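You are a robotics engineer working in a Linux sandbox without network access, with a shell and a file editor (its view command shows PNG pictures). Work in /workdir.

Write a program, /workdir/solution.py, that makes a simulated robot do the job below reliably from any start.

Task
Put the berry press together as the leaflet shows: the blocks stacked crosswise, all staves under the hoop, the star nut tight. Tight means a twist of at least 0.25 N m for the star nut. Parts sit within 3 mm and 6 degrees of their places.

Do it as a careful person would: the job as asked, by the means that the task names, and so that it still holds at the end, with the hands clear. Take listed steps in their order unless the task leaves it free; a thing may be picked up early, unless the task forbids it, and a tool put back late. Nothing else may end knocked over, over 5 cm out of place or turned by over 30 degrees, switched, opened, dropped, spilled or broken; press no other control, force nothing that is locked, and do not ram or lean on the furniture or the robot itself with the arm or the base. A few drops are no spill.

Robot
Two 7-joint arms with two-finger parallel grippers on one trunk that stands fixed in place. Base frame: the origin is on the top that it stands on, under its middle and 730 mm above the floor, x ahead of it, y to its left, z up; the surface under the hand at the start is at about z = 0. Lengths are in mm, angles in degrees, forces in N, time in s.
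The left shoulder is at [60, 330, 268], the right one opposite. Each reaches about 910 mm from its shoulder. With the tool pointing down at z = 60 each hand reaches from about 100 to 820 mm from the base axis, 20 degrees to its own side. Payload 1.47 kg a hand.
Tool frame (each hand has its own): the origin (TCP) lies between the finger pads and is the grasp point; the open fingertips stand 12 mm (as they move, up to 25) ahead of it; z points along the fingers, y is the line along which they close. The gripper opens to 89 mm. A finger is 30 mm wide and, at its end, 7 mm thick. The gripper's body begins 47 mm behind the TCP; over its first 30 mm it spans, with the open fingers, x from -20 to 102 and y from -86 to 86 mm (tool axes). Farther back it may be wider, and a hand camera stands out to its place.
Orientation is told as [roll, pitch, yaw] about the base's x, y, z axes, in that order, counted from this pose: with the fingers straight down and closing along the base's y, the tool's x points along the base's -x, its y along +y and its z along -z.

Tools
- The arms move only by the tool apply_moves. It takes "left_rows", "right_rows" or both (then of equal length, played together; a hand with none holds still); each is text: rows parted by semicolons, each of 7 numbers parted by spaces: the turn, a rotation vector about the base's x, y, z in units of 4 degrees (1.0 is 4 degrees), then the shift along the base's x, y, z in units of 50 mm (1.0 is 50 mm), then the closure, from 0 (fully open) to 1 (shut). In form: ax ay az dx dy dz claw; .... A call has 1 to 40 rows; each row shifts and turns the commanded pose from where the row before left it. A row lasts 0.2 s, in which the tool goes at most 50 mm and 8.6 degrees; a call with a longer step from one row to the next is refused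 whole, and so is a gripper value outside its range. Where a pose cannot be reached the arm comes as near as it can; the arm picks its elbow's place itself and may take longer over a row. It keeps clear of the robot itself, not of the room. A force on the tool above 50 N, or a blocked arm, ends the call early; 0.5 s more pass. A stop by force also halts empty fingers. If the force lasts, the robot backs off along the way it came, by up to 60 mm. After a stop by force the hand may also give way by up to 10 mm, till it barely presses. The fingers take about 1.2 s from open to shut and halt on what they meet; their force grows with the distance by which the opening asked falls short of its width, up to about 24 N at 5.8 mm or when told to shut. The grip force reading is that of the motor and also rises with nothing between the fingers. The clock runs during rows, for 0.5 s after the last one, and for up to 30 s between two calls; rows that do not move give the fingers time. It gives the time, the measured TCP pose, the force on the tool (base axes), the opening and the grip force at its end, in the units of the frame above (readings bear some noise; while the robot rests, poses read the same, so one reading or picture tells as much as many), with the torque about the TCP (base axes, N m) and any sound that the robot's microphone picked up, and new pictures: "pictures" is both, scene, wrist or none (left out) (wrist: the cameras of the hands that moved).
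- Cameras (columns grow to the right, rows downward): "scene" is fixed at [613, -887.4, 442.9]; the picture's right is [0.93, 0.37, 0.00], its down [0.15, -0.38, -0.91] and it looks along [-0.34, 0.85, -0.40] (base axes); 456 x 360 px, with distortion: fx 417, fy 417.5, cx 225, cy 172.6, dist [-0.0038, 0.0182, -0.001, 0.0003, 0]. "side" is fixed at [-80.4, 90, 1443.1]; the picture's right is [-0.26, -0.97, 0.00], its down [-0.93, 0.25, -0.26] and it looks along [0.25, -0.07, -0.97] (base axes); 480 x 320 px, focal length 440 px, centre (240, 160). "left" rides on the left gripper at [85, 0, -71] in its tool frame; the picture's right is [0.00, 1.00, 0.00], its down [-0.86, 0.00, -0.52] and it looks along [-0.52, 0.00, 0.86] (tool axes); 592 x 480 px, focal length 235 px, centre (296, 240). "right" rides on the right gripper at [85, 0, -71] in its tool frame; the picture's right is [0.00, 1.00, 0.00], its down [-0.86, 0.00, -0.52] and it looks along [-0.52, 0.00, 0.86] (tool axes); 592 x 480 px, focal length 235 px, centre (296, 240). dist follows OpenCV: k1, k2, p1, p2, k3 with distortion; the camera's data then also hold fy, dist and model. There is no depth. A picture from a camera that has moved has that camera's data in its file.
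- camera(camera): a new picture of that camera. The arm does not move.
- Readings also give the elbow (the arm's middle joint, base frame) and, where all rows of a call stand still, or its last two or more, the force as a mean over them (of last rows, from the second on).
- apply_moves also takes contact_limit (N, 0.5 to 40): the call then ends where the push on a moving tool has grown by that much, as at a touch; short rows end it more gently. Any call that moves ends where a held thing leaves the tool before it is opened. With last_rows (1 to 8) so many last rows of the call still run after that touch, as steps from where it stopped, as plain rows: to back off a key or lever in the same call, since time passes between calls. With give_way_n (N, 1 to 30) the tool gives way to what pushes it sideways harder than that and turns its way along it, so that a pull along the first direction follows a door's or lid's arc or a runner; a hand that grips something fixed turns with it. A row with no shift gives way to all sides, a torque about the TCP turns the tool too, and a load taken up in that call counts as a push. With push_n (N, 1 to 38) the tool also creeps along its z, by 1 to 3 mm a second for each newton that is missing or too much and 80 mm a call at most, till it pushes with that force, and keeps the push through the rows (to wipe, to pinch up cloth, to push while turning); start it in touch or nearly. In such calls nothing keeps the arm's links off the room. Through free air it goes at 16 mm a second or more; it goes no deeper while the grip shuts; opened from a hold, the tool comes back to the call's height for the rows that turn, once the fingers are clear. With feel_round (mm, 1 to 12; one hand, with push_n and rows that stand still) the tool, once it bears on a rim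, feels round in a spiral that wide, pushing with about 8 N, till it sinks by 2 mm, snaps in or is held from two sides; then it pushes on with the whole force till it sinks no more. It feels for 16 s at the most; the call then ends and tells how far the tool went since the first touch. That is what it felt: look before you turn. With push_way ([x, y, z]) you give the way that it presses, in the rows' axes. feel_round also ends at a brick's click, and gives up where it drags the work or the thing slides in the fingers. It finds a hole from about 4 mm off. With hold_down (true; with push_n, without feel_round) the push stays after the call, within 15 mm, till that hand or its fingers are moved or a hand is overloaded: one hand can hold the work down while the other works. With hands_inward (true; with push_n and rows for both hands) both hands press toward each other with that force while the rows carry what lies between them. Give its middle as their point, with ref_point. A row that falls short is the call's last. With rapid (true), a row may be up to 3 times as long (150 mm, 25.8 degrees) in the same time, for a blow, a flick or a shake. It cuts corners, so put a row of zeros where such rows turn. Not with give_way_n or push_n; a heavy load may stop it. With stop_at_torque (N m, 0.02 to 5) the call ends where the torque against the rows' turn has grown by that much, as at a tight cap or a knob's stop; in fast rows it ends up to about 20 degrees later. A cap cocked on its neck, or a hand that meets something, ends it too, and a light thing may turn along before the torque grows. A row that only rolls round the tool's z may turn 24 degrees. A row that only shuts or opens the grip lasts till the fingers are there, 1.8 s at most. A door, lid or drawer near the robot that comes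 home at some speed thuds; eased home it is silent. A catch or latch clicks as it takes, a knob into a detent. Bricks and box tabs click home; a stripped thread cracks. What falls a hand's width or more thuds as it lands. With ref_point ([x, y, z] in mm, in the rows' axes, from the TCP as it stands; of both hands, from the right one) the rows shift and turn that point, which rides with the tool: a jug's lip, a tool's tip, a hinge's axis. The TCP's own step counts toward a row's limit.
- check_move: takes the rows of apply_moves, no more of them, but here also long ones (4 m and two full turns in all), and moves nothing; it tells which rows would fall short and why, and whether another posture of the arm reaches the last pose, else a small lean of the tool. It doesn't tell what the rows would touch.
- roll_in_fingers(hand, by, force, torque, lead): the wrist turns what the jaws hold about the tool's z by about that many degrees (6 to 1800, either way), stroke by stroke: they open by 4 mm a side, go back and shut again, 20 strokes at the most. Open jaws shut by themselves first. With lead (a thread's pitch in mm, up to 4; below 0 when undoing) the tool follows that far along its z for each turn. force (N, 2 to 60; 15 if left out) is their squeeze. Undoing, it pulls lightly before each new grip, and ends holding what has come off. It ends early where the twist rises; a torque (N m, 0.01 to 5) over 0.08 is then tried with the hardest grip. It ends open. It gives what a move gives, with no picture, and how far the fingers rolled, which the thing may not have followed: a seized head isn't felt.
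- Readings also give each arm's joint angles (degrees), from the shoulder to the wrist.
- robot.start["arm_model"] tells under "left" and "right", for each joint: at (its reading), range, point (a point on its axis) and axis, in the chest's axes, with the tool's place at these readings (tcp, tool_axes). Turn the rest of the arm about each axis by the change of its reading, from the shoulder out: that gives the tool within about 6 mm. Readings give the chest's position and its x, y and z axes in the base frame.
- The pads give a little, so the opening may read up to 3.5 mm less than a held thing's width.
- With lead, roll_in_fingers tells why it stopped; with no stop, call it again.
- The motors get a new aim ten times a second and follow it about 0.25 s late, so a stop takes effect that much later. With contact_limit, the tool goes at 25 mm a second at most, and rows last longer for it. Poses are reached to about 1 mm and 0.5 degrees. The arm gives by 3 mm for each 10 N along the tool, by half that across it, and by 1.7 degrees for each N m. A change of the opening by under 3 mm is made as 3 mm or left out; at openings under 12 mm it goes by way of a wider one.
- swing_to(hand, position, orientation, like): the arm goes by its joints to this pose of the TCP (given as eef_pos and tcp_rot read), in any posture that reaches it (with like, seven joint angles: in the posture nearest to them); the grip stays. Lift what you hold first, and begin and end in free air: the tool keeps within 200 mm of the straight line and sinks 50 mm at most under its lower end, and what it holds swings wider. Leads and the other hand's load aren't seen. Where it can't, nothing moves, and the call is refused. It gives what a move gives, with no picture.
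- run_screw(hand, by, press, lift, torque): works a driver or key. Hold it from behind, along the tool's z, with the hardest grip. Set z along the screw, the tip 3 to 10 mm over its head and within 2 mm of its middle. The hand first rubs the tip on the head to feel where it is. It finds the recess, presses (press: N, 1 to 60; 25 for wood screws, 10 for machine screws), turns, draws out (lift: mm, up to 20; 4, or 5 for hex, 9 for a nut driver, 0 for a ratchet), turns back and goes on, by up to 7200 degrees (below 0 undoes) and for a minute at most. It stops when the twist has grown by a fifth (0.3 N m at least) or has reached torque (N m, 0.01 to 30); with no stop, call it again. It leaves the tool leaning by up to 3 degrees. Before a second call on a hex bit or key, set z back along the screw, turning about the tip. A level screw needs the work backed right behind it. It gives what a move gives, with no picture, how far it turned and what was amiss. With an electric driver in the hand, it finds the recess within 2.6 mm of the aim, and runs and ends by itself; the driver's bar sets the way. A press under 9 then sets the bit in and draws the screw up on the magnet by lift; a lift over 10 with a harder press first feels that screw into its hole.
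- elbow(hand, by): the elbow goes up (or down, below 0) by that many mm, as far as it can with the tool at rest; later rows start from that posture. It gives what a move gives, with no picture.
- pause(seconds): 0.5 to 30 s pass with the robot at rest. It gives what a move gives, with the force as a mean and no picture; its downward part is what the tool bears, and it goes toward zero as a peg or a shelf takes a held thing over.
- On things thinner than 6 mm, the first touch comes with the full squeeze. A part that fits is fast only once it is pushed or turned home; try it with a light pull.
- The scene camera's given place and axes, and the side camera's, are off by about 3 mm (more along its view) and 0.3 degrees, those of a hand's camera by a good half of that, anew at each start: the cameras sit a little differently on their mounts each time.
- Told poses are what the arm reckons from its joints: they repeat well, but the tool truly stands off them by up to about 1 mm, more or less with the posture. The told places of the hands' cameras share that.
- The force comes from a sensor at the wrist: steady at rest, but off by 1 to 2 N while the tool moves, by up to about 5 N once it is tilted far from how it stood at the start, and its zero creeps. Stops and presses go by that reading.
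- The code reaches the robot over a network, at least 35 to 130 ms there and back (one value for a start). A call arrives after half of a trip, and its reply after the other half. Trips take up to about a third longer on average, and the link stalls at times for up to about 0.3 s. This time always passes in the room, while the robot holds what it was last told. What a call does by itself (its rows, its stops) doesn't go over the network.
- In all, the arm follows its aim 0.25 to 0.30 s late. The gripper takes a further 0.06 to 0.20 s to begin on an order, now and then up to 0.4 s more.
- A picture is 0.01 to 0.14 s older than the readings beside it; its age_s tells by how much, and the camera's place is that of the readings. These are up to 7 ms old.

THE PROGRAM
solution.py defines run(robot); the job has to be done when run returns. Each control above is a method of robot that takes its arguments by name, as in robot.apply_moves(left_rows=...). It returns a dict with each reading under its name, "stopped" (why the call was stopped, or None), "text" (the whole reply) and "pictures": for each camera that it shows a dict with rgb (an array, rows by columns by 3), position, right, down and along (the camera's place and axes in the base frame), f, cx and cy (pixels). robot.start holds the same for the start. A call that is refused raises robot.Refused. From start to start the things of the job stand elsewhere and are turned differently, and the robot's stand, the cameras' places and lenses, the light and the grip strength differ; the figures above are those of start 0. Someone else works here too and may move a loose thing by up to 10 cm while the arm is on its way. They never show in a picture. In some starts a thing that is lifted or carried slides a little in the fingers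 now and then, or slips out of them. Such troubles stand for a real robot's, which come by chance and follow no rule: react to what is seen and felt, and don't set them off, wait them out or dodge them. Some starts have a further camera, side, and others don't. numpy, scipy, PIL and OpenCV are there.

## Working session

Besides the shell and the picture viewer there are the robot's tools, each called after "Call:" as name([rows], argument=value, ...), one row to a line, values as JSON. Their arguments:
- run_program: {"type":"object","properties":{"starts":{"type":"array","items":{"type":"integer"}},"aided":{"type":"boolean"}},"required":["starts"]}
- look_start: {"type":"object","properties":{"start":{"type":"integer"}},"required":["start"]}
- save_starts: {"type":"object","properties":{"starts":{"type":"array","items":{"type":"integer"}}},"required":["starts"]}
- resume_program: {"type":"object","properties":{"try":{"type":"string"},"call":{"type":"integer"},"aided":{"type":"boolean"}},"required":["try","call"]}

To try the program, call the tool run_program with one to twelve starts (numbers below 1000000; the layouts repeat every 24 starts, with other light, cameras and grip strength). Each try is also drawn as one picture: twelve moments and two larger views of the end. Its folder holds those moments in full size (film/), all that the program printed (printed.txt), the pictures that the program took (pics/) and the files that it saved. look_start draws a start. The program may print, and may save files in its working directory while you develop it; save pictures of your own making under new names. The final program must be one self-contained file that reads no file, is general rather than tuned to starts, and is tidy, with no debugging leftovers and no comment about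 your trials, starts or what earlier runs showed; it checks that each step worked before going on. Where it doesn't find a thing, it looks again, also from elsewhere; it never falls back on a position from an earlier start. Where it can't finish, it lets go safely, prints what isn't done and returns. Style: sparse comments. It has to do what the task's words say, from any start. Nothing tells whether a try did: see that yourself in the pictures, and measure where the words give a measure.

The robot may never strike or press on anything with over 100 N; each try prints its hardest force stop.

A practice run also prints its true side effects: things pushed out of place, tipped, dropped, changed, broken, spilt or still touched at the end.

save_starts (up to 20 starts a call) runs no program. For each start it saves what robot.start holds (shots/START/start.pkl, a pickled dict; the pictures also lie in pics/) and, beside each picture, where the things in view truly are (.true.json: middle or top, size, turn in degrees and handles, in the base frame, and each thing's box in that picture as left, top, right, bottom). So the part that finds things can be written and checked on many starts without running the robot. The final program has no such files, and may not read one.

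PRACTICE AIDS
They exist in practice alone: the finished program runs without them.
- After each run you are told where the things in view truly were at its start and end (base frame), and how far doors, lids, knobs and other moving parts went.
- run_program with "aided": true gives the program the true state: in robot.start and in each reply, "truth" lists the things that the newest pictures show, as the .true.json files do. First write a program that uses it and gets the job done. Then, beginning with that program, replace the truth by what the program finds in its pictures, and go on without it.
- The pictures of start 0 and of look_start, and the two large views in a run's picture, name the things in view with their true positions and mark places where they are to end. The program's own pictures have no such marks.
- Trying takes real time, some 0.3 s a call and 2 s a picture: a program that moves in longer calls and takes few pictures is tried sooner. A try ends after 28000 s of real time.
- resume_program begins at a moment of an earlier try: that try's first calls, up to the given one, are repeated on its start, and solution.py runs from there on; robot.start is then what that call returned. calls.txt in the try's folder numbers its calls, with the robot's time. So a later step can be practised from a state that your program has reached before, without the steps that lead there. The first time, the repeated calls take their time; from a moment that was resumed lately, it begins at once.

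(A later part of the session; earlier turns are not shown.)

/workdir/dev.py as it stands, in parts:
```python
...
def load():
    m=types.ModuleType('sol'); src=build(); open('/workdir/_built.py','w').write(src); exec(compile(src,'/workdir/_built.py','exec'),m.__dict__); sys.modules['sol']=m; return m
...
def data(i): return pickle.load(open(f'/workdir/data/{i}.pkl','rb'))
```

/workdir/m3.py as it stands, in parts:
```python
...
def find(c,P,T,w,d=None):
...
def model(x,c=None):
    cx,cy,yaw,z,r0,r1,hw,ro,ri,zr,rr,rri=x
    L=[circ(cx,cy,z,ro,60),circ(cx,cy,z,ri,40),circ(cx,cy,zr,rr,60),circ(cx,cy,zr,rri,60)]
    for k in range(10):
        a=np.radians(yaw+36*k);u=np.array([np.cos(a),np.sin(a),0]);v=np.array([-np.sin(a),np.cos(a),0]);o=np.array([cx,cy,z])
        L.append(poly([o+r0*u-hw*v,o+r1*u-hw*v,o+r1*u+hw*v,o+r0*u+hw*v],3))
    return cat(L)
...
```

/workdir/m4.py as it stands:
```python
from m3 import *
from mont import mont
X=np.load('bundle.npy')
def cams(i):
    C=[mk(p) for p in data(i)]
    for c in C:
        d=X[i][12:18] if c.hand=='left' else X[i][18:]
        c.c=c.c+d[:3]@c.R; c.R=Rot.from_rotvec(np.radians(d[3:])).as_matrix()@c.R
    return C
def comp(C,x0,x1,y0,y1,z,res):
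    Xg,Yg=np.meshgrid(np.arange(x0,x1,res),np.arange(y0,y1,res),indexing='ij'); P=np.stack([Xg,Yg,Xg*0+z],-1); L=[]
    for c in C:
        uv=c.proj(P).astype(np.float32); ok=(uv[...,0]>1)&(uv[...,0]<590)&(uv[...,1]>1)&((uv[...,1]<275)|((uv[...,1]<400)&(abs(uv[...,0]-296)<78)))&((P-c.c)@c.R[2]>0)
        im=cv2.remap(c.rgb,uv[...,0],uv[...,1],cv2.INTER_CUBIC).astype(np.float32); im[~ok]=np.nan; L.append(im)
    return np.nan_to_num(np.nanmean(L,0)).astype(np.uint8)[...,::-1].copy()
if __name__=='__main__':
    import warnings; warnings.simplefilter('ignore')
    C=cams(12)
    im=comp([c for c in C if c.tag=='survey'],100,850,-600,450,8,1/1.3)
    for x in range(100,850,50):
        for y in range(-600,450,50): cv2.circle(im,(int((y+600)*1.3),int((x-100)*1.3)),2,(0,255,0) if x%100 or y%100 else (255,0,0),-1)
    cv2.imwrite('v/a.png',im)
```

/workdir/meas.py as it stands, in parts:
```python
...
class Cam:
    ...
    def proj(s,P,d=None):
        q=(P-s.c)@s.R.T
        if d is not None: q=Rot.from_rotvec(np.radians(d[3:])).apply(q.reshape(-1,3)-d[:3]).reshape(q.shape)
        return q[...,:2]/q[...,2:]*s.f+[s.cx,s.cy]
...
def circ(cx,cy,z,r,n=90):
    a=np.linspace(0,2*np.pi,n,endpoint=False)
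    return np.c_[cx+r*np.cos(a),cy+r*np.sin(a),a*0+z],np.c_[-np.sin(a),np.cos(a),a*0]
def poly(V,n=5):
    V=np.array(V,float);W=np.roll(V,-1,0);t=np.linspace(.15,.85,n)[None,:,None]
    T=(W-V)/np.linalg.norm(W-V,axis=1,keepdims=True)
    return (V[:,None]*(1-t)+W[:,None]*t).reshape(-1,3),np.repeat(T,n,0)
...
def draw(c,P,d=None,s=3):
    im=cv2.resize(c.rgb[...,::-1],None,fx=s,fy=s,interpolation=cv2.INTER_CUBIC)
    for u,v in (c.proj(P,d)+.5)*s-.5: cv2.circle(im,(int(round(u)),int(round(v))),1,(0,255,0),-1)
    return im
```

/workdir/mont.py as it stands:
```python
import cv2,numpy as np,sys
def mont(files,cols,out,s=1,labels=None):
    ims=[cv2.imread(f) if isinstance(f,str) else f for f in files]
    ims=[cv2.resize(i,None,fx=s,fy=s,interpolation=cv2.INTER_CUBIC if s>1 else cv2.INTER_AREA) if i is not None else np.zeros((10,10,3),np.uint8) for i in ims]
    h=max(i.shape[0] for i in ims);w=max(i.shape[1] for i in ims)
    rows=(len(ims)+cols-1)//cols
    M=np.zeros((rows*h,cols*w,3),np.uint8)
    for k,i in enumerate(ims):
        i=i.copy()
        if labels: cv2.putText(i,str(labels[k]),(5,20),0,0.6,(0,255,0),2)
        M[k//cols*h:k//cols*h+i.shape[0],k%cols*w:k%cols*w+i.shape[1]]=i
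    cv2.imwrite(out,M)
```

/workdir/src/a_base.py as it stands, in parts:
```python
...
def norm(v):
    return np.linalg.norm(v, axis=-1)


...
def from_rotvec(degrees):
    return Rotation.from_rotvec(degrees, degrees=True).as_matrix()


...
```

View /workdir/v/a.png

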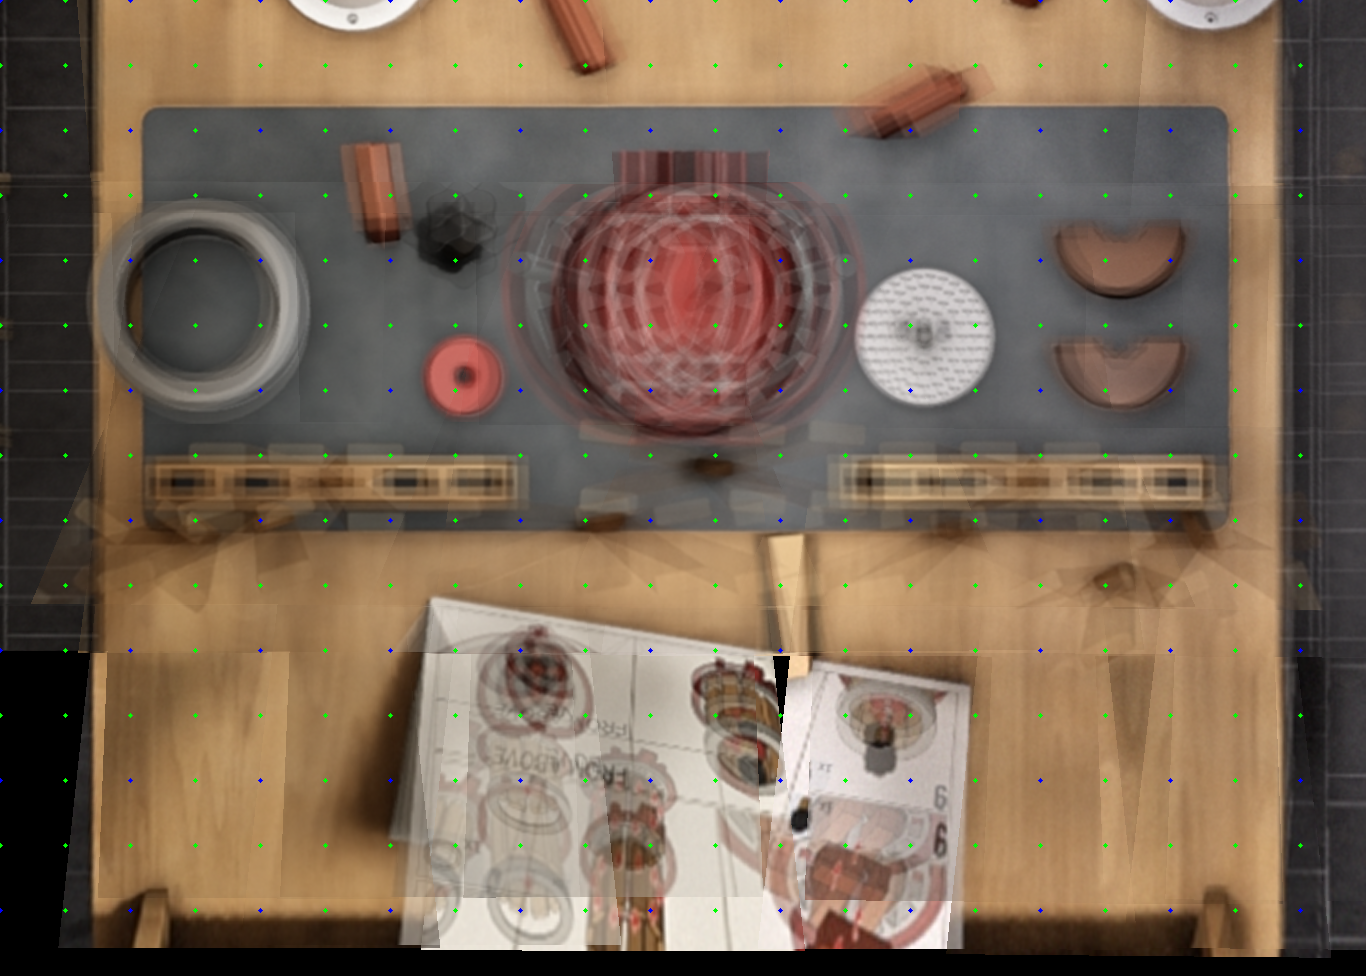

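```bash
cd /workdir; cat > m5.py <<'E'
from m4 import *
def fit2(C,model,x,ws=(5,4,3,2,1.5,1.5),rad=260,show=None):
    x=np.array(x,float); P=model(x,C[0])[0]; C=[c for c in C if np.hypot(*(c.c-P.mean(0))[:2])<rad]
    for w in ws:
        obs=[find(c,*model(x,c)[:2],w) for c in C]
        vis=[model(x,c)[2] if len(model(x,c))>2 else True for c in C]
        res=lambda x:np.concatenate([(((c.proj(model(x,c)[0])-m)*n).sum(1))[ok&v] for c,(m,n,ok),v in zip(C,obs,vis)])
        r=res(x); J=np.array([(res(x+1e-3*e)-r)/1e-3 for e in np.eye(len(x))]).T; W=1/(1+(r/(.3*w))**2)
        x=x-np.linalg.solve(J.T@(J*W[:,None])+1e-2*np.eye(len(x)),J.T@(W*r))
    if show is not None:
        for c in sorted(C,key=lambda c:np.linalg.norm(c.c-P.mean(0)))[:2]:
            m=model(x,c); P=m[0][m[2]] if len(m)>2 else m[0]; uv=c.proj(P).mean(0); im=np.pad(draw(c,P,None,3),((200,200),(200,200),(0,0))); u,v=np.clip(uv*3,0,[1776,1440]).astype(int); show.append(im[v:v+400,u:u+400])
    return x
def rings(x,c,spec):
    L=[];V=[]
    for z,r,side in spec:
        P,T=circ(x[0],x[1],z,r,48); L.append((P,T)); n=np.c_[T[:,1],-T[:,0],T[:,2]]; d=c.c-P; d/=np.linalg.norm(d,axis=1,keepdims=True); f=(n*d).sum(1)
        V.append(np.ones(48,bool) if side==0 else f*side>.2)
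    return (*cat(L),np.concatenate(V))
def plate(x,c):
    cx,cy,z,R,g,a,b,e=x; t=np.radians(np.linspace(-80,80,25))
    arc=(np.c_[cx+R*np.cos(t),cy+R*np.sin(t),t*0+z],np.c_[-np.sin(t),np.cos(t),0*t])
    V=[[cx+g,cy+y,z] if k is None else [cx+k,cy+y,z] for k,y in((None,50),(None,a),(e,b),(e,-b),(None,-a),(None,-50))]
    P,T=poly(V,4); return cat([arc,(P[:-4],T[:-4])])
def star(x,c):
    cx,cy,z,yaw,r0,r1=x; t=np.radians(np.arange(0,360,5.))
    f=lambda t:np.c_[cx+(r0+r1*np.cos(6*(t-np.radians(yaw))))*np.cos(t),cy+(r0+r1*np.cos(6*(t-np.radians(yaw))))*np.sin(t),t*0+z]
    P=f(t);T=f(t+1e-3)-P; return P,T/np.linalg.norm(T,axis=1,keepdims=True)
def rect(cx,cy,z,a,b,n=5): return poly([[cx-a,cy-b,z],[cx+a,cy-b,z],[cx+a,cy+b,z],[cx-a,cy+b,z]],n)
def rack(x,c):
    cx,cy,z,a,b,p,sa,sb=x
    return cat([rect(cx,cy,z,a,b,12)]+[rect(cx,cy+k*p,z,sa,sb,3) for k in range(-2,3)])
def leaf(x,c):
    cx,cy,z,yaw,el,w,h=x; u=Rot.from_euler('z',yaw,degrees=True).apply([[0,1,0],[np.cos(np.radians(el)),0,np.sin(np.radians(el))]]); o=np.array([cx,cy,z])
    return poly([o-w*u[0],o+w*u[0],o+w*u[0]+h*u[1],o-w*u[0]+h*u[1]],20)
if __name__=='__main__':
  S=[]
  for i in (12,20,3,14):
    C=cams(i); s=S if i==12 else None; print(i)
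    print('strainer',fit2(C,lambda x,c:rings(x,c,[(x[2],x[3],0),(x[4],x[5],0),(x[4],x[6],0)]),[360,110,11,52,27,11,7],ws=(3,2,1.5,1.5),show=s))
    if i in(12,3): print('disc',fit2(C,lambda x,c:rings(x,c,[(x[2],x[3],0),(x[2],x[4],0)]),[390,-245,18,29,8],show=s))
    print('plate',fit2(C,plate,[365,260,24,51,1,13,6,13],ws=(3,2,2,1.5,1.5),show=s))
    print('mat',fit2(C,lambda x,c:rect(*x,40),[345,-73,8,163,417],rad=999))
    print('racks',fit2(C,rack,[470,-343,28,17,135,54,7,16],show=s),fit2(C,rack,[470,193,28,17,135,54,7,16]))
    if i==12:
        print('hoop',fit2(C,lambda x,c:rings(x,c,[(x[2],x[3],0),(x[2],x[4],0),(x[5],x[3],1),(x[6],x[4],-1)]),[335,-445,28,78,55,8,20],ws=(7,6,5,4,3,2,1.5,1.5),show=s))
        print('leaf',fit2(C,leaf,[594,-60,5,-9.3,57,210,310],rad=600,ws=(9,7,5,4,3,2,2)))
        N=[load(f'runs/005_start12/n{k}.pkl') for k in (0,1)]
        for c in N:
            d=X[i][18:]; c.c=c.c+d[:3]@c.R; c.R=Rot.from_rotvec(np.radians(d[3:])).as_matrix()@c.R; c.im=cv2.GaussianBlur(c.rgb.astype(np.float32),(0,0),.6)
        t=tri([(N[0],413/1.6+96,262/1.6),(N[1],(1049-640)/1.6+96,222/1.6)]); print(t)
        print('nut',fit2(N+C,star,[*t,0,23.5,2],show=s,rad=200,ws=(3,3,2,2,1.5,1.5)))
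  mont(S,4,'v/a.png')
E
python3 m5.py
```

```text
12
strainer [359.79 111.25  10.72  52.21  26.45  10.72   6.01]
disc [ 390.   -243.48   17.15   29.18    8.11]
plate [364.93 261.55  23.62  50.72   0.76  14.87   5.6   12.24]
mat [344.88 -72.77   7.45 163.32 418.45]
racks [ 469.9  -341.15   26.46   16.16  134.9    53.92    6.64   16.21] [469.78 194.61  27.42  16.31 135.47  54.17   6.65  16.24]
hoop [ 337.37 -442.18   25.17   77.61   56.45   25.82   25.05]
leaf [593.87 -61.46   3.54  -9.36  60.28 210.31 310.  ]
[ 282.82 -247.73   48.58]
nut [ 283.96 -248.38   53.4     3.6    22.9     1.83]
20
strainer [359.13 109.97  10.13  52.16  25.86  10.6    6.12]
plate [364.47 260.19  21.82  50.8    0.69  14.74   5.78  12.15]
mat [344.51 -74.96   6.91 163.61 418.87]
racks [ 469.53 -342.8    27.15   16.07  135.     53.97    6.77   16.42] [469.47 193.05  26.02  16.25 135.27  54.05   6.61  16.3 ]
3
strainer [359.98 110.3   10.36  52.02  26.22  10.66   6.38]
disc [ 390.52 -245.19   17.51   29.07    8.49]
plate [364.98 260.49  23.27  50.27   0.75  15.     5.66  12.15]
mat [345.45 -74.8    6.88 163.91 419.4 ]
racks [ 470.43 -343.16   27.08   15.97  135.     54.02    7.09   16.55] [469.78 193.7   27.37  16.08 135.07  54.05   6.89  16.46]
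14
strainer [360.03 109.7   12.12  51.86  27.81  10.6    6.1 ]
plate [364.57 259.8   23.99  50.75   0.56  15.06   5.76  11.86]
mat [345.   -74.66   8.24 163.56 418.17]
racks [ 469.49 -342.78   27.3    15.91  134.73   53.97    7.03   16.55] [469.53 192.95  28.68  16.44 135.2   53.95   6.36  16.  ]
```

View /workdir/v/a.png

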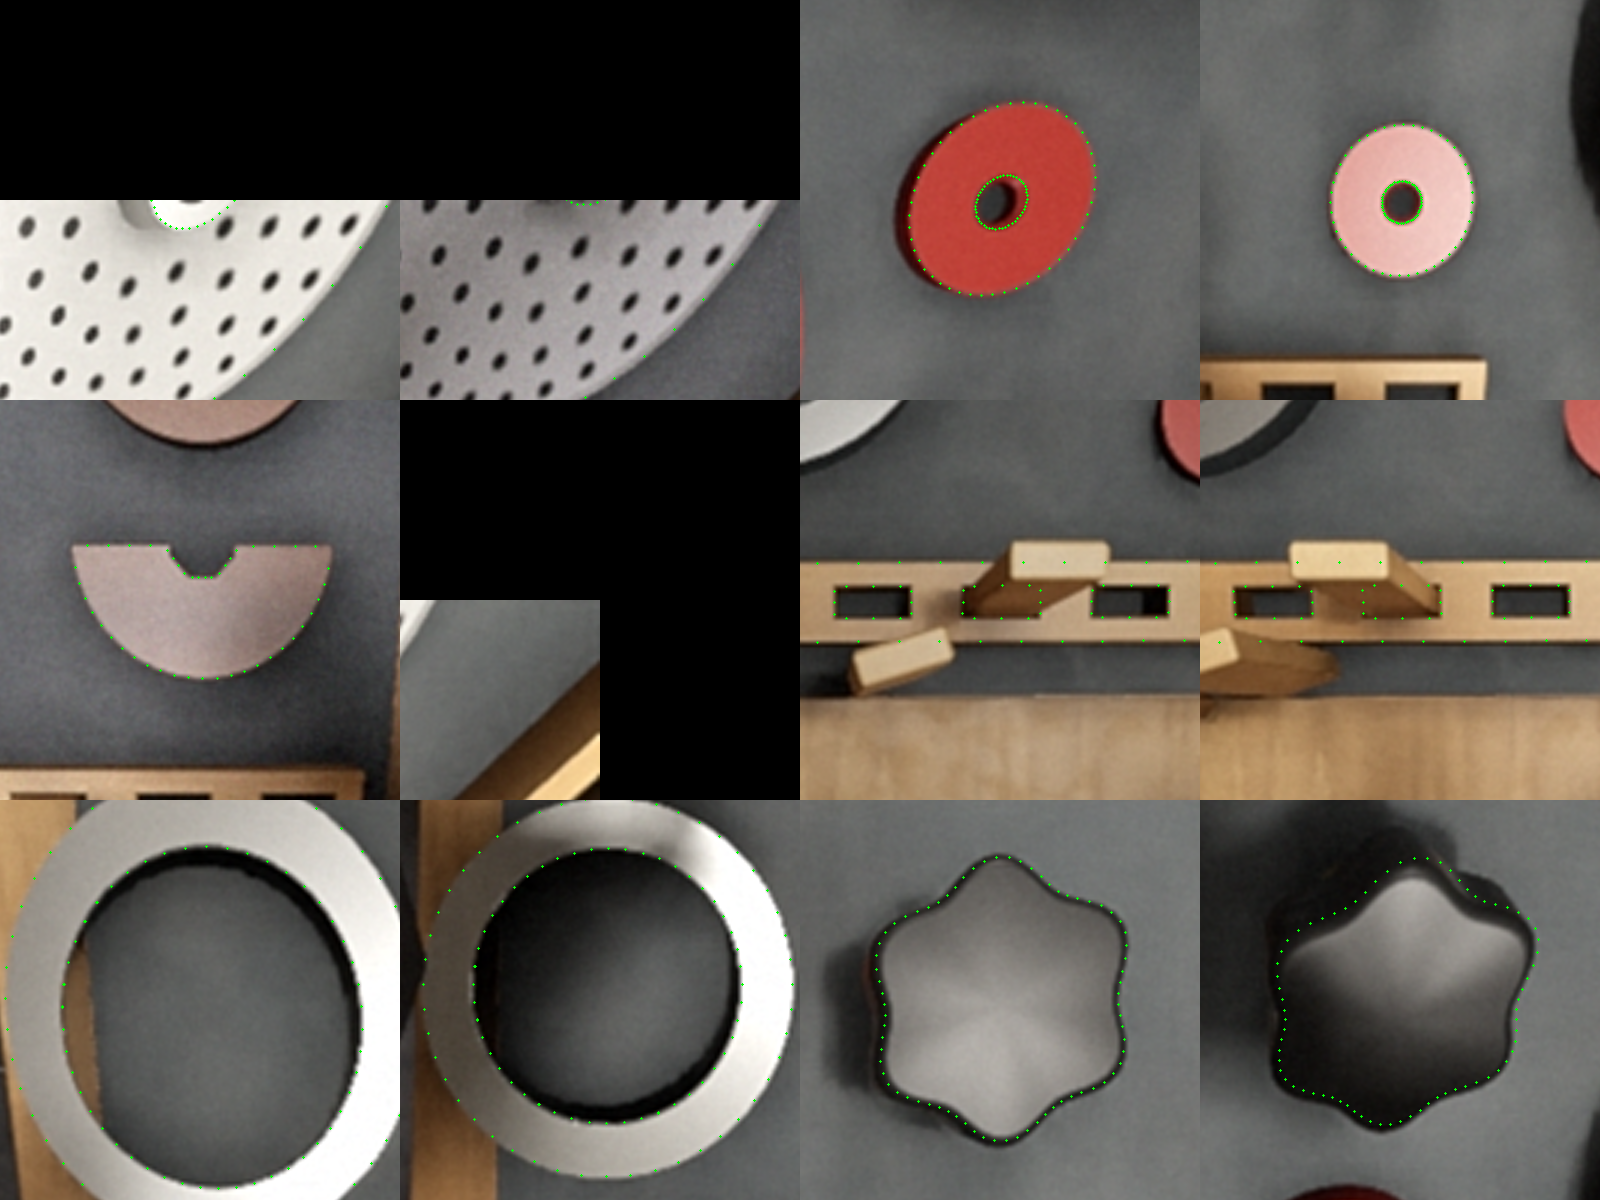

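```bash
cd /workdir; ls; cat src/a_base.py; cat dev.py
```

```text
__pycache__
bundle.npy
crop.py
data
dev.py
kin0.py
lib0.py
m1.py
m2.py
m3.py
m4.py
m5.py
meas.py
mont.py
offs.pkl
pics
runs
shots
solution.py
src
start0
truth.py
v
"""Assembles the berry press as its leaflet shows, guided by the hand cameras and the wrist force."""
import itertools

import cv2
import numpy as np
from scipy.spatial.transform import Rotation

HANDS = ('left', 'right')
EX, EY, EZ = np.eye(3)
DOWN = np.diag([-1.0, 1.0, -1.0])


class Trouble(Exception):
    """A step did not work out."""


# ---------------------------------------------------------------- geometry

def vec(*values):
    return np.array(values, float)


def norm(v):
    return np.linalg.norm(v, axis=-1)


def unit(v):
    return v / (norm(v)[..., None] + 1e-12)


def turn(axis, degrees):
    return Rotation.from_rotvec(unit(np.asarray(axis, float)) * np.radians(degrees)).as_matrix()


def rotvec(R):
    return Rotation.from_matrix(R).as_rotvec(degrees=True)


def from_rotvec(degrees):
    return Rotation.from_rotvec(degrees, degrees=True).as_matrix()


def angle(a, b):
    return np.degrees(np.arccos(np.clip(unit(a) @ unit(b), -1, 1)))


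def heading(v):
    return np.degrees(np.arctan2(v[1], v[0]))


def polar(radius, degrees, z=0.0):
    a = np.radians(degrees)
    return np.stack(np.broadcast_arrays(radius * np.cos(a), radius * np.sin(a), z), -1)


class Pose:
    def __init__(self, t=(0, 0, 0), R=np.eye(3)):
        self.t = np.array(t, float)
        self.R = np.array(R, float)

    def __call__(self, points):
        return np.asarray(points, float) @ self.R.T + self.t

    def __matmul__(self, other):
        return Pose(self(other.t), self.R @ other.R)

    def local(self, points):
        return (np.asarray(points, float) - self.t) @ self.R

    def inv(self):
        return Pose(-self.t @ self.R, self.R.T)

    def shifted(self, by):
        return Pose(self.t + by, self.R)

    def turned(self, R, about):
        return Pose(about + R @ (self.t - about), R @ self.R)

    def toward(self, other, share):
        step = from_rotvec(rotvec(other.R @ self.R.T) * share)
        return Pose(self.t + (other.t - self.t) * share, step @ self.R)

    def gap(self, other):
        return norm(other.t - self.t), norm(rotvec(other.R @ self.R.T))


def flat(x, y, z, yaw=0.0):
    return Pose((x, y, z), turn(EZ, yaw))


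def hand_down(yaw, pitch=0.0):
    return turn(EZ, yaw) @ turn(EY, pitch) @ DOWN


def box_distance(points, half):
    d = np.abs(points) - half
    return norm(np.maximum(d, 0)) + np.minimum(d.max(-1), 0)
import sys,glob,pickle,types,time
import numpy as np, cv2
np.set_printoptions(precision=2,suppress=True,linewidth=170)
def build():
    return '\n\n'.join(open(f).read() for f in sorted(glob.glob('/workdir/src/*.py')))
def load():
    m=types.ModuleType('sol'); src=build(); open('/workdir/_built.py','w').write(src); exec(compile(src,'/workdir/_built.py','exec'),m.__dict__); sys.modules['sol']=m; return m
OFF={6:(0,100),8:(0,100),9:(-50,150),10:(-50,50),13:(0,50),15:(0,100),19:(0,100),21:(0,100),23:(-50,150)}
def off(i): return np.array([*OFF.get(i%24,(0,0)),0.])
def data(i): return pickle.load(open(f'/workdir/data/{i}.pkl','rb'))
```

```bash
cd /workdir; cat kin0.py; cat lib0.py; cat truth.py; cat mont.py; cat solution.py; cat m4.py
```

```text
import numpy as np
from scipy.spatial.transform import Rotation as Rot
def skew(a): return np.array([[0,-a[2],a[1]],[a[2],0,-a[0]],[-a[1],a[0],0]])
class Chain:
    def __init__(s,start,hand):
        m=start['arm_model'][hand]; C=np.array(start['chest axes'],float).T; o=np.array(start['chest position'],float)
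        s.q0=np.array(m['at'],float); s.lim=np.array(m['range'],float)
        s.pt=np.array(m['point'],float)@C.T+o; ax=np.array(m['axis'],float)@C.T; s.ax=ax/np.linalg.norm(ax,axis=1,keepdims=True)
        s.K=np.array([skew(a) for a in s.ax]); s.K2=s.K@s.K
        s.tcp=C@np.array(m['tcp'],float)+o; s.R=Rot.from_matrix(C@np.array(m['tool_axes'],float).T).as_matrix()
    def fk(s,q):
        a=np.radians(q-s.q0)[:,None,None]; Rs=np.eye(3)+np.sin(a)*s.K+(1-np.cos(a))*s.K2
        R=np.eye(3); t=np.zeros(3); P=np.empty((7,3)); A=np.empty((7,3))
        for i in range(7):
            P[i]=R@s.pt[i]+t; A[i]=R@s.ax[i]; R=R@Rs[i]; t=P[i]-R@s.pt[i]
        return R@s.tcp+t,R@s.R,P,A
    def ik(s,p,R,q,rest=None,n=60):
        q=np.array(q,float)
        for i in range(n):
            t,M,P,A=s.fk(q)
            e=np.r_[(p-t)/300,Rot.from_matrix(R@M.T).as_rotvec()]
            J=np.r_[np.cross(A,t-P).T/300,A.T]
            Ji=J.T@np.linalg.inv(J@J.T+1e-4*np.eye(6))
            d=Ji@e
            if rest is not None and i<n-15: d+=.3*(np.eye(7)-Ji@J)@np.radians(rest-q)
            d=np.degrees(d); d*=min(1,15/(abs(d).max()+1e-9))
            q=np.clip(q+d,s.lim[:,0]+2,s.lim[:,1]-2)
            if abs(d).max()<.02: break
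        return q,np.linalg.norm(e)<.003
import numpy as np, cv2, pickle
from scipy.spatial.transform import Rotation as Rot
R0=np.diag([-1.,1,-1])
def rpy(r): return Rot.from_euler('xyz',r,degrees=True).as_matrix()@R0
class H:
    def __init__(s,robot):
        s.r=robot; s.last=robot.start; s.claw={'left':0,'right':0}
    def pose(s,h): return np.array(s.last[h+'_eef_pos'],float), rpy(s.last[h+'_tcp_rot'])
    def go(s,h,p=None,R=None,claw=None,step=40,**k):
        p0,Ra=s.pose(h)
        p=p0 if p is None else np.array(p,float); R=Ra if R is None else R
        if claw is not None: s.claw[h]=claw
        rv=Rot.from_matrix(R@Ra.T).as_rotvec(degrees=True)
        n=int(max(1,np.ceil(np.linalg.norm(p-p0)/step),np.ceil(np.linalg.norm(rv)/8)))
        row=' '.join('%.5f'%v for v in [*(rv/n/4),*((p-p0)/n/50),s.claw[h]])
        while n>0:
            m=min(n,40); n-=m
            s.last=s.r.apply_moves(**{h+'_rows':';'.join([row]*m)},**k)
            if s.last['stopped']: print('STOP',s.last['stopped']); break
        return s.last
    def pic(s,h,name):
        r=s.r.camera(camera=h); p=r['pictures'][h]
        cv2.imwrite(name+'.png',p['rgb'][...,::-1]); pickle.dump(p,open(name+'.pkl','wb')); return p
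import json,glob
def truth(i):
    T={}
    for f in glob.glob(f'shots/{i}/pics/*.true.json'):
        for t in json.load(open(f))['things']:
            T[(t['name'],tuple(t['centre']))]=t
    return list(T.values())
if __name__=='__main__':
  import pickle
  for i in range(26):
    d=pickle.load(open(f'shots/{i}/start.pkl','rb'))
    print('==',i,d['left_eef_pos'],d['left_tcp_rot'],d['right_eef_pos'],d['right_tcp_rot'],d['chest position'],list(d['pictures']),d['pictures']['scene']['position'],d['pictures']['left']['f'])
    by={}
    for t in truth(i): by.setdefault(t['name'],[]).append(t)
    for n,l in by.items():
        print('  ',n,' '.join('(%d,%d,%d y%d t%d)'%(*t['centre'],t['yaw'],t['tilt']) for t in l))
import cv2,numpy as np,sys
def mont(files,cols,out,s=1,labels=None):
    ims=[cv2.imread(f) if isinstance(f,str) else f for f in files]
    ims=[cv2.resize(i,None,fx=s,fy=s,interpolation=cv2.INTER_CUBIC if s>1 else cv2.INTER_AREA) if i is not None else np.zeros((10,10,3),np.uint8) for i in ims]
    h=max(i.shape[0] for i in ims);w=max(i.shape[1] for i in ims)
    rows=(len(ims)+cols-1)//cols
    M=np.zeros((rows*h,cols*w,3),np.uint8)
    for k,i in enumerate(ims):
        i=i.copy()
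        if labels: cv2.putText(i,str(labels[k]),(5,20),0,0.6,(0,255,0),2)
        M[k//cols*h:k//cols*h+i.shape[0],k%cols*w:k%cols*w+i.shape[1]]=i
    cv2.imwrite(out,M)
import numpy as np, cv2, pickle
from scipy.spatial.transform import Rotation as Rot
R0=np.diag([-1.,1,-1])
def rpy(r): return Rot.from_euler('xyz',r,degrees=True).as_matrix()@R0
class H:
    def __init__(s,robot):
        s.r=robot; s.last=robot.start; s.claw={'left':0,'right':0}
    def pose(s,h): return np.array(s.last[h+'_eef_pos'],float), rpy(s.last[h+'_tcp_rot'])
    def go(s,h,p=None,R=None,claw=None,step=40,**k):
        p0,Ra=s.pose(h)
        p=p0 if p is None else np.array(p,float); R=Ra if R is None else R
        if claw is not None: s.claw[h]=claw
        rv=Rot.from_matrix(R@Ra.T).as_rotvec(degrees=True)
        n=int(max(1,np.ceil(np.linalg.norm(p-p0)/step),np.ceil(np.linalg.norm(rv)/8)))
        row=' '.join('%.5f'%v for v in [*(rv/n/4),*((p-p0)/n/50),s.claw[h]])
        while n>0:
            m=min(n,40); n-=m
            s.last=s.r.apply_moves(**{h+'_rows':';'.join([row]*m)},**k)
            if s.last['stopped']: print('STOP',s.last['stopped']); break
        return s.last
    def pic(s,h,name):
        r=s.r.camera(camera=h); p=r['pictures'][h]
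        cv2.imwrite(name+'.png',p['rgb'][...,::-1]); pickle.dump(p,open(name+'.pkl','wb')); return p
import time,os,sys
sys.path.insert(0,'/workdir')
from kin0 import *
def run(robot):
    h=H(robot); out=[]
    def both(tl,tr,tag):
        rows={}
        N=1; D={}
        for k,t in (('left',tl),('right',tr)):
            if t is None: continue
            p0,Ra=h.pose(k); p,R=t; rv=Rot.from_matrix(R@Ra.T).as_rotvec(degrees=True); D[k]=(rv,p-p0)
            N=int(max(N,np.ceil(np.linalg.norm(p-p0)/40),np.ceil(np.linalg.norm(rv)/7)))
        for k,(rv,dp) in D.items():
            rows[k+'_rows']=';'.join([' '.join('%.5f'%v for v in [*(rv/N/4),*(dp/N/50),0])]*N+['0 0 0 0 0 0 0']*3)
        h.last=robot.apply_moves(**rows,pictures='wrist' if tag else 'none')
        if h.last['stopped']: print(tag,h.last['stopped'])
        if tag:
            for k in D:
                p=h.last['pictures'][k]; p.update(hand=k,tag=tag,pos=h.last[k+'_eef_pos'],rot=h.last[k+'_tcp_rot'],q=h.last[k+'_joint angles'],opening=h.last[k+'_opening']); out.append(p)
                if np.linalg.norm(p['pos']-(tl if k=='left' else tr)[0])>3: print('short',k,tag,p['pos'])
    def cam(c,pitch,yaw=0):
        R=rpy([0,pitch,yaw]); return np.array(c,float)-R@[85,0,-71.],R
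    first=True
    for x,pitch,ys in ((240,35,(130,270,410)),(400,12,(410,270,130)),(520,25,(130,270,410))):
        for y in ys:
            both(cam([x,y,330],pitch),cam([x,-y,330],pitch),'survey')
    # press
    import json
    S=pickle.load(open('/workdir/offs.pkl','rb'))
    key=tuple(robot.start['left_eef_pos']); c=np.array([340,-73,50.])+S[key]
    def look(dist,elev,az,t=c):
        R=rpy([0,31-elev-8,az]); d=Rot.from_euler('z',az,degrees=True).apply([np.sin(np.radians(elev)),0,-np.cos(np.radians(elev))])
        return t-dist*d-R@[85,0,-71.],R
    both(cam([300,420,380],0),cam([300,-420,380],0),None)
    for k in ('left','right'):
        for v in ((330,0,-20),(215,5,-30),(230,35,-60),(215,20,-120),(215,10,-180),(320,20,-90)):
            t=look(*v); both(t if k=='left' else None,t if k=='right' else None,'press')
        both(cam([300,420,380],0) if k=='left' else None,cam([300,-420,380],0) if k=='right' else None,None)
    os.makedirs('/workdir/data',exist_ok=True)
    pickle.dump(out,open('/workdir/data/%d.pkl'%S[key+('id',)],'wb'))
from m3 import *
from mont import mont
X=np.load('bundle.npy')
def cams(i):
    C=[mk(p) for p in data(i)]
    for c in C:
        d=X[i][12:18] if c.hand=='left' else X[i][18:]
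        c.c=c.c+d[:3]@c.R; c.R=Rot.from_rotvec(np.radians(d[3:])).as_matrix()@c.R
    return C
def comp(C,x0,x1,y0,y1,z,res):
    Xg,Yg=np.meshgrid(np.arange(x0,x1,res),np.arange(y0,y1,res),indexing='ij'); P=np.stack([Xg,Yg,Xg*0+z],-1); L=[]
    for c in C:
        uv=c.proj(P).astype(np.float32); ok=(uv[...,0]>1)&(uv[...,0]<590)&(uv[...,1]>1)&((uv[...,1]<275)|((uv[...,1]<400)&(abs(uv[...,0]-296)<78)))&((P-c.c)@c.R[2]>0)
        im=cv2.remap(c.rgb,uv[...,0],uv[...,1],cv2.INTER_CUBIC).astype(np.float32); im[~ok]=np.nan; L.append(im)
    return np.nan_to_num(np.nanmean(L,0)).astype(np.uint8)[...,::-1].copy()
if __name__=='__main__':
    import warnings; warnings.simplefilter('ignore')
    C=cams(12)
    im=comp([c for c in C if c.tag=='survey'],100,850,-600,450,8,1/1.3)
    for x in range(100,850,50):
        for y in range(-600,450,50): cv2.circle(im,(int((y+600)*1.3),int((x-100)*1.3)),2,(0,255,0) if x%100 or y%100 else (255,0,0),-1)
    cv2.imwrite('v/a.png',im)
```

View /workdir/start0/pics/000_scene.png

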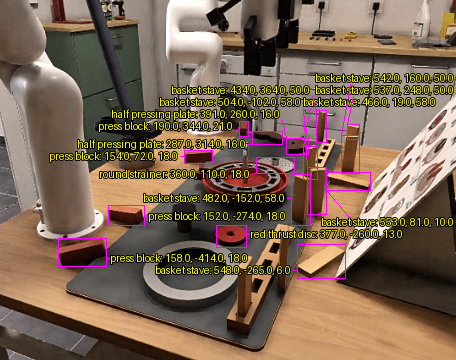

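```bash
cd /workdir; python -c "
from dev import *
from mont import mont
D=data(0)
mont([d['rgb'][...,::-1].copy() for d in D[:18]][0::2][:9],3,'v/a.png',1,labels=range(0,18,2))
mont([d['rgb'][...,::-1].copy() for d in D[:18]][1::2][:9],3,'v/b.png',1,labels=range(1,18,2))
"
```

```text
(no output)
```

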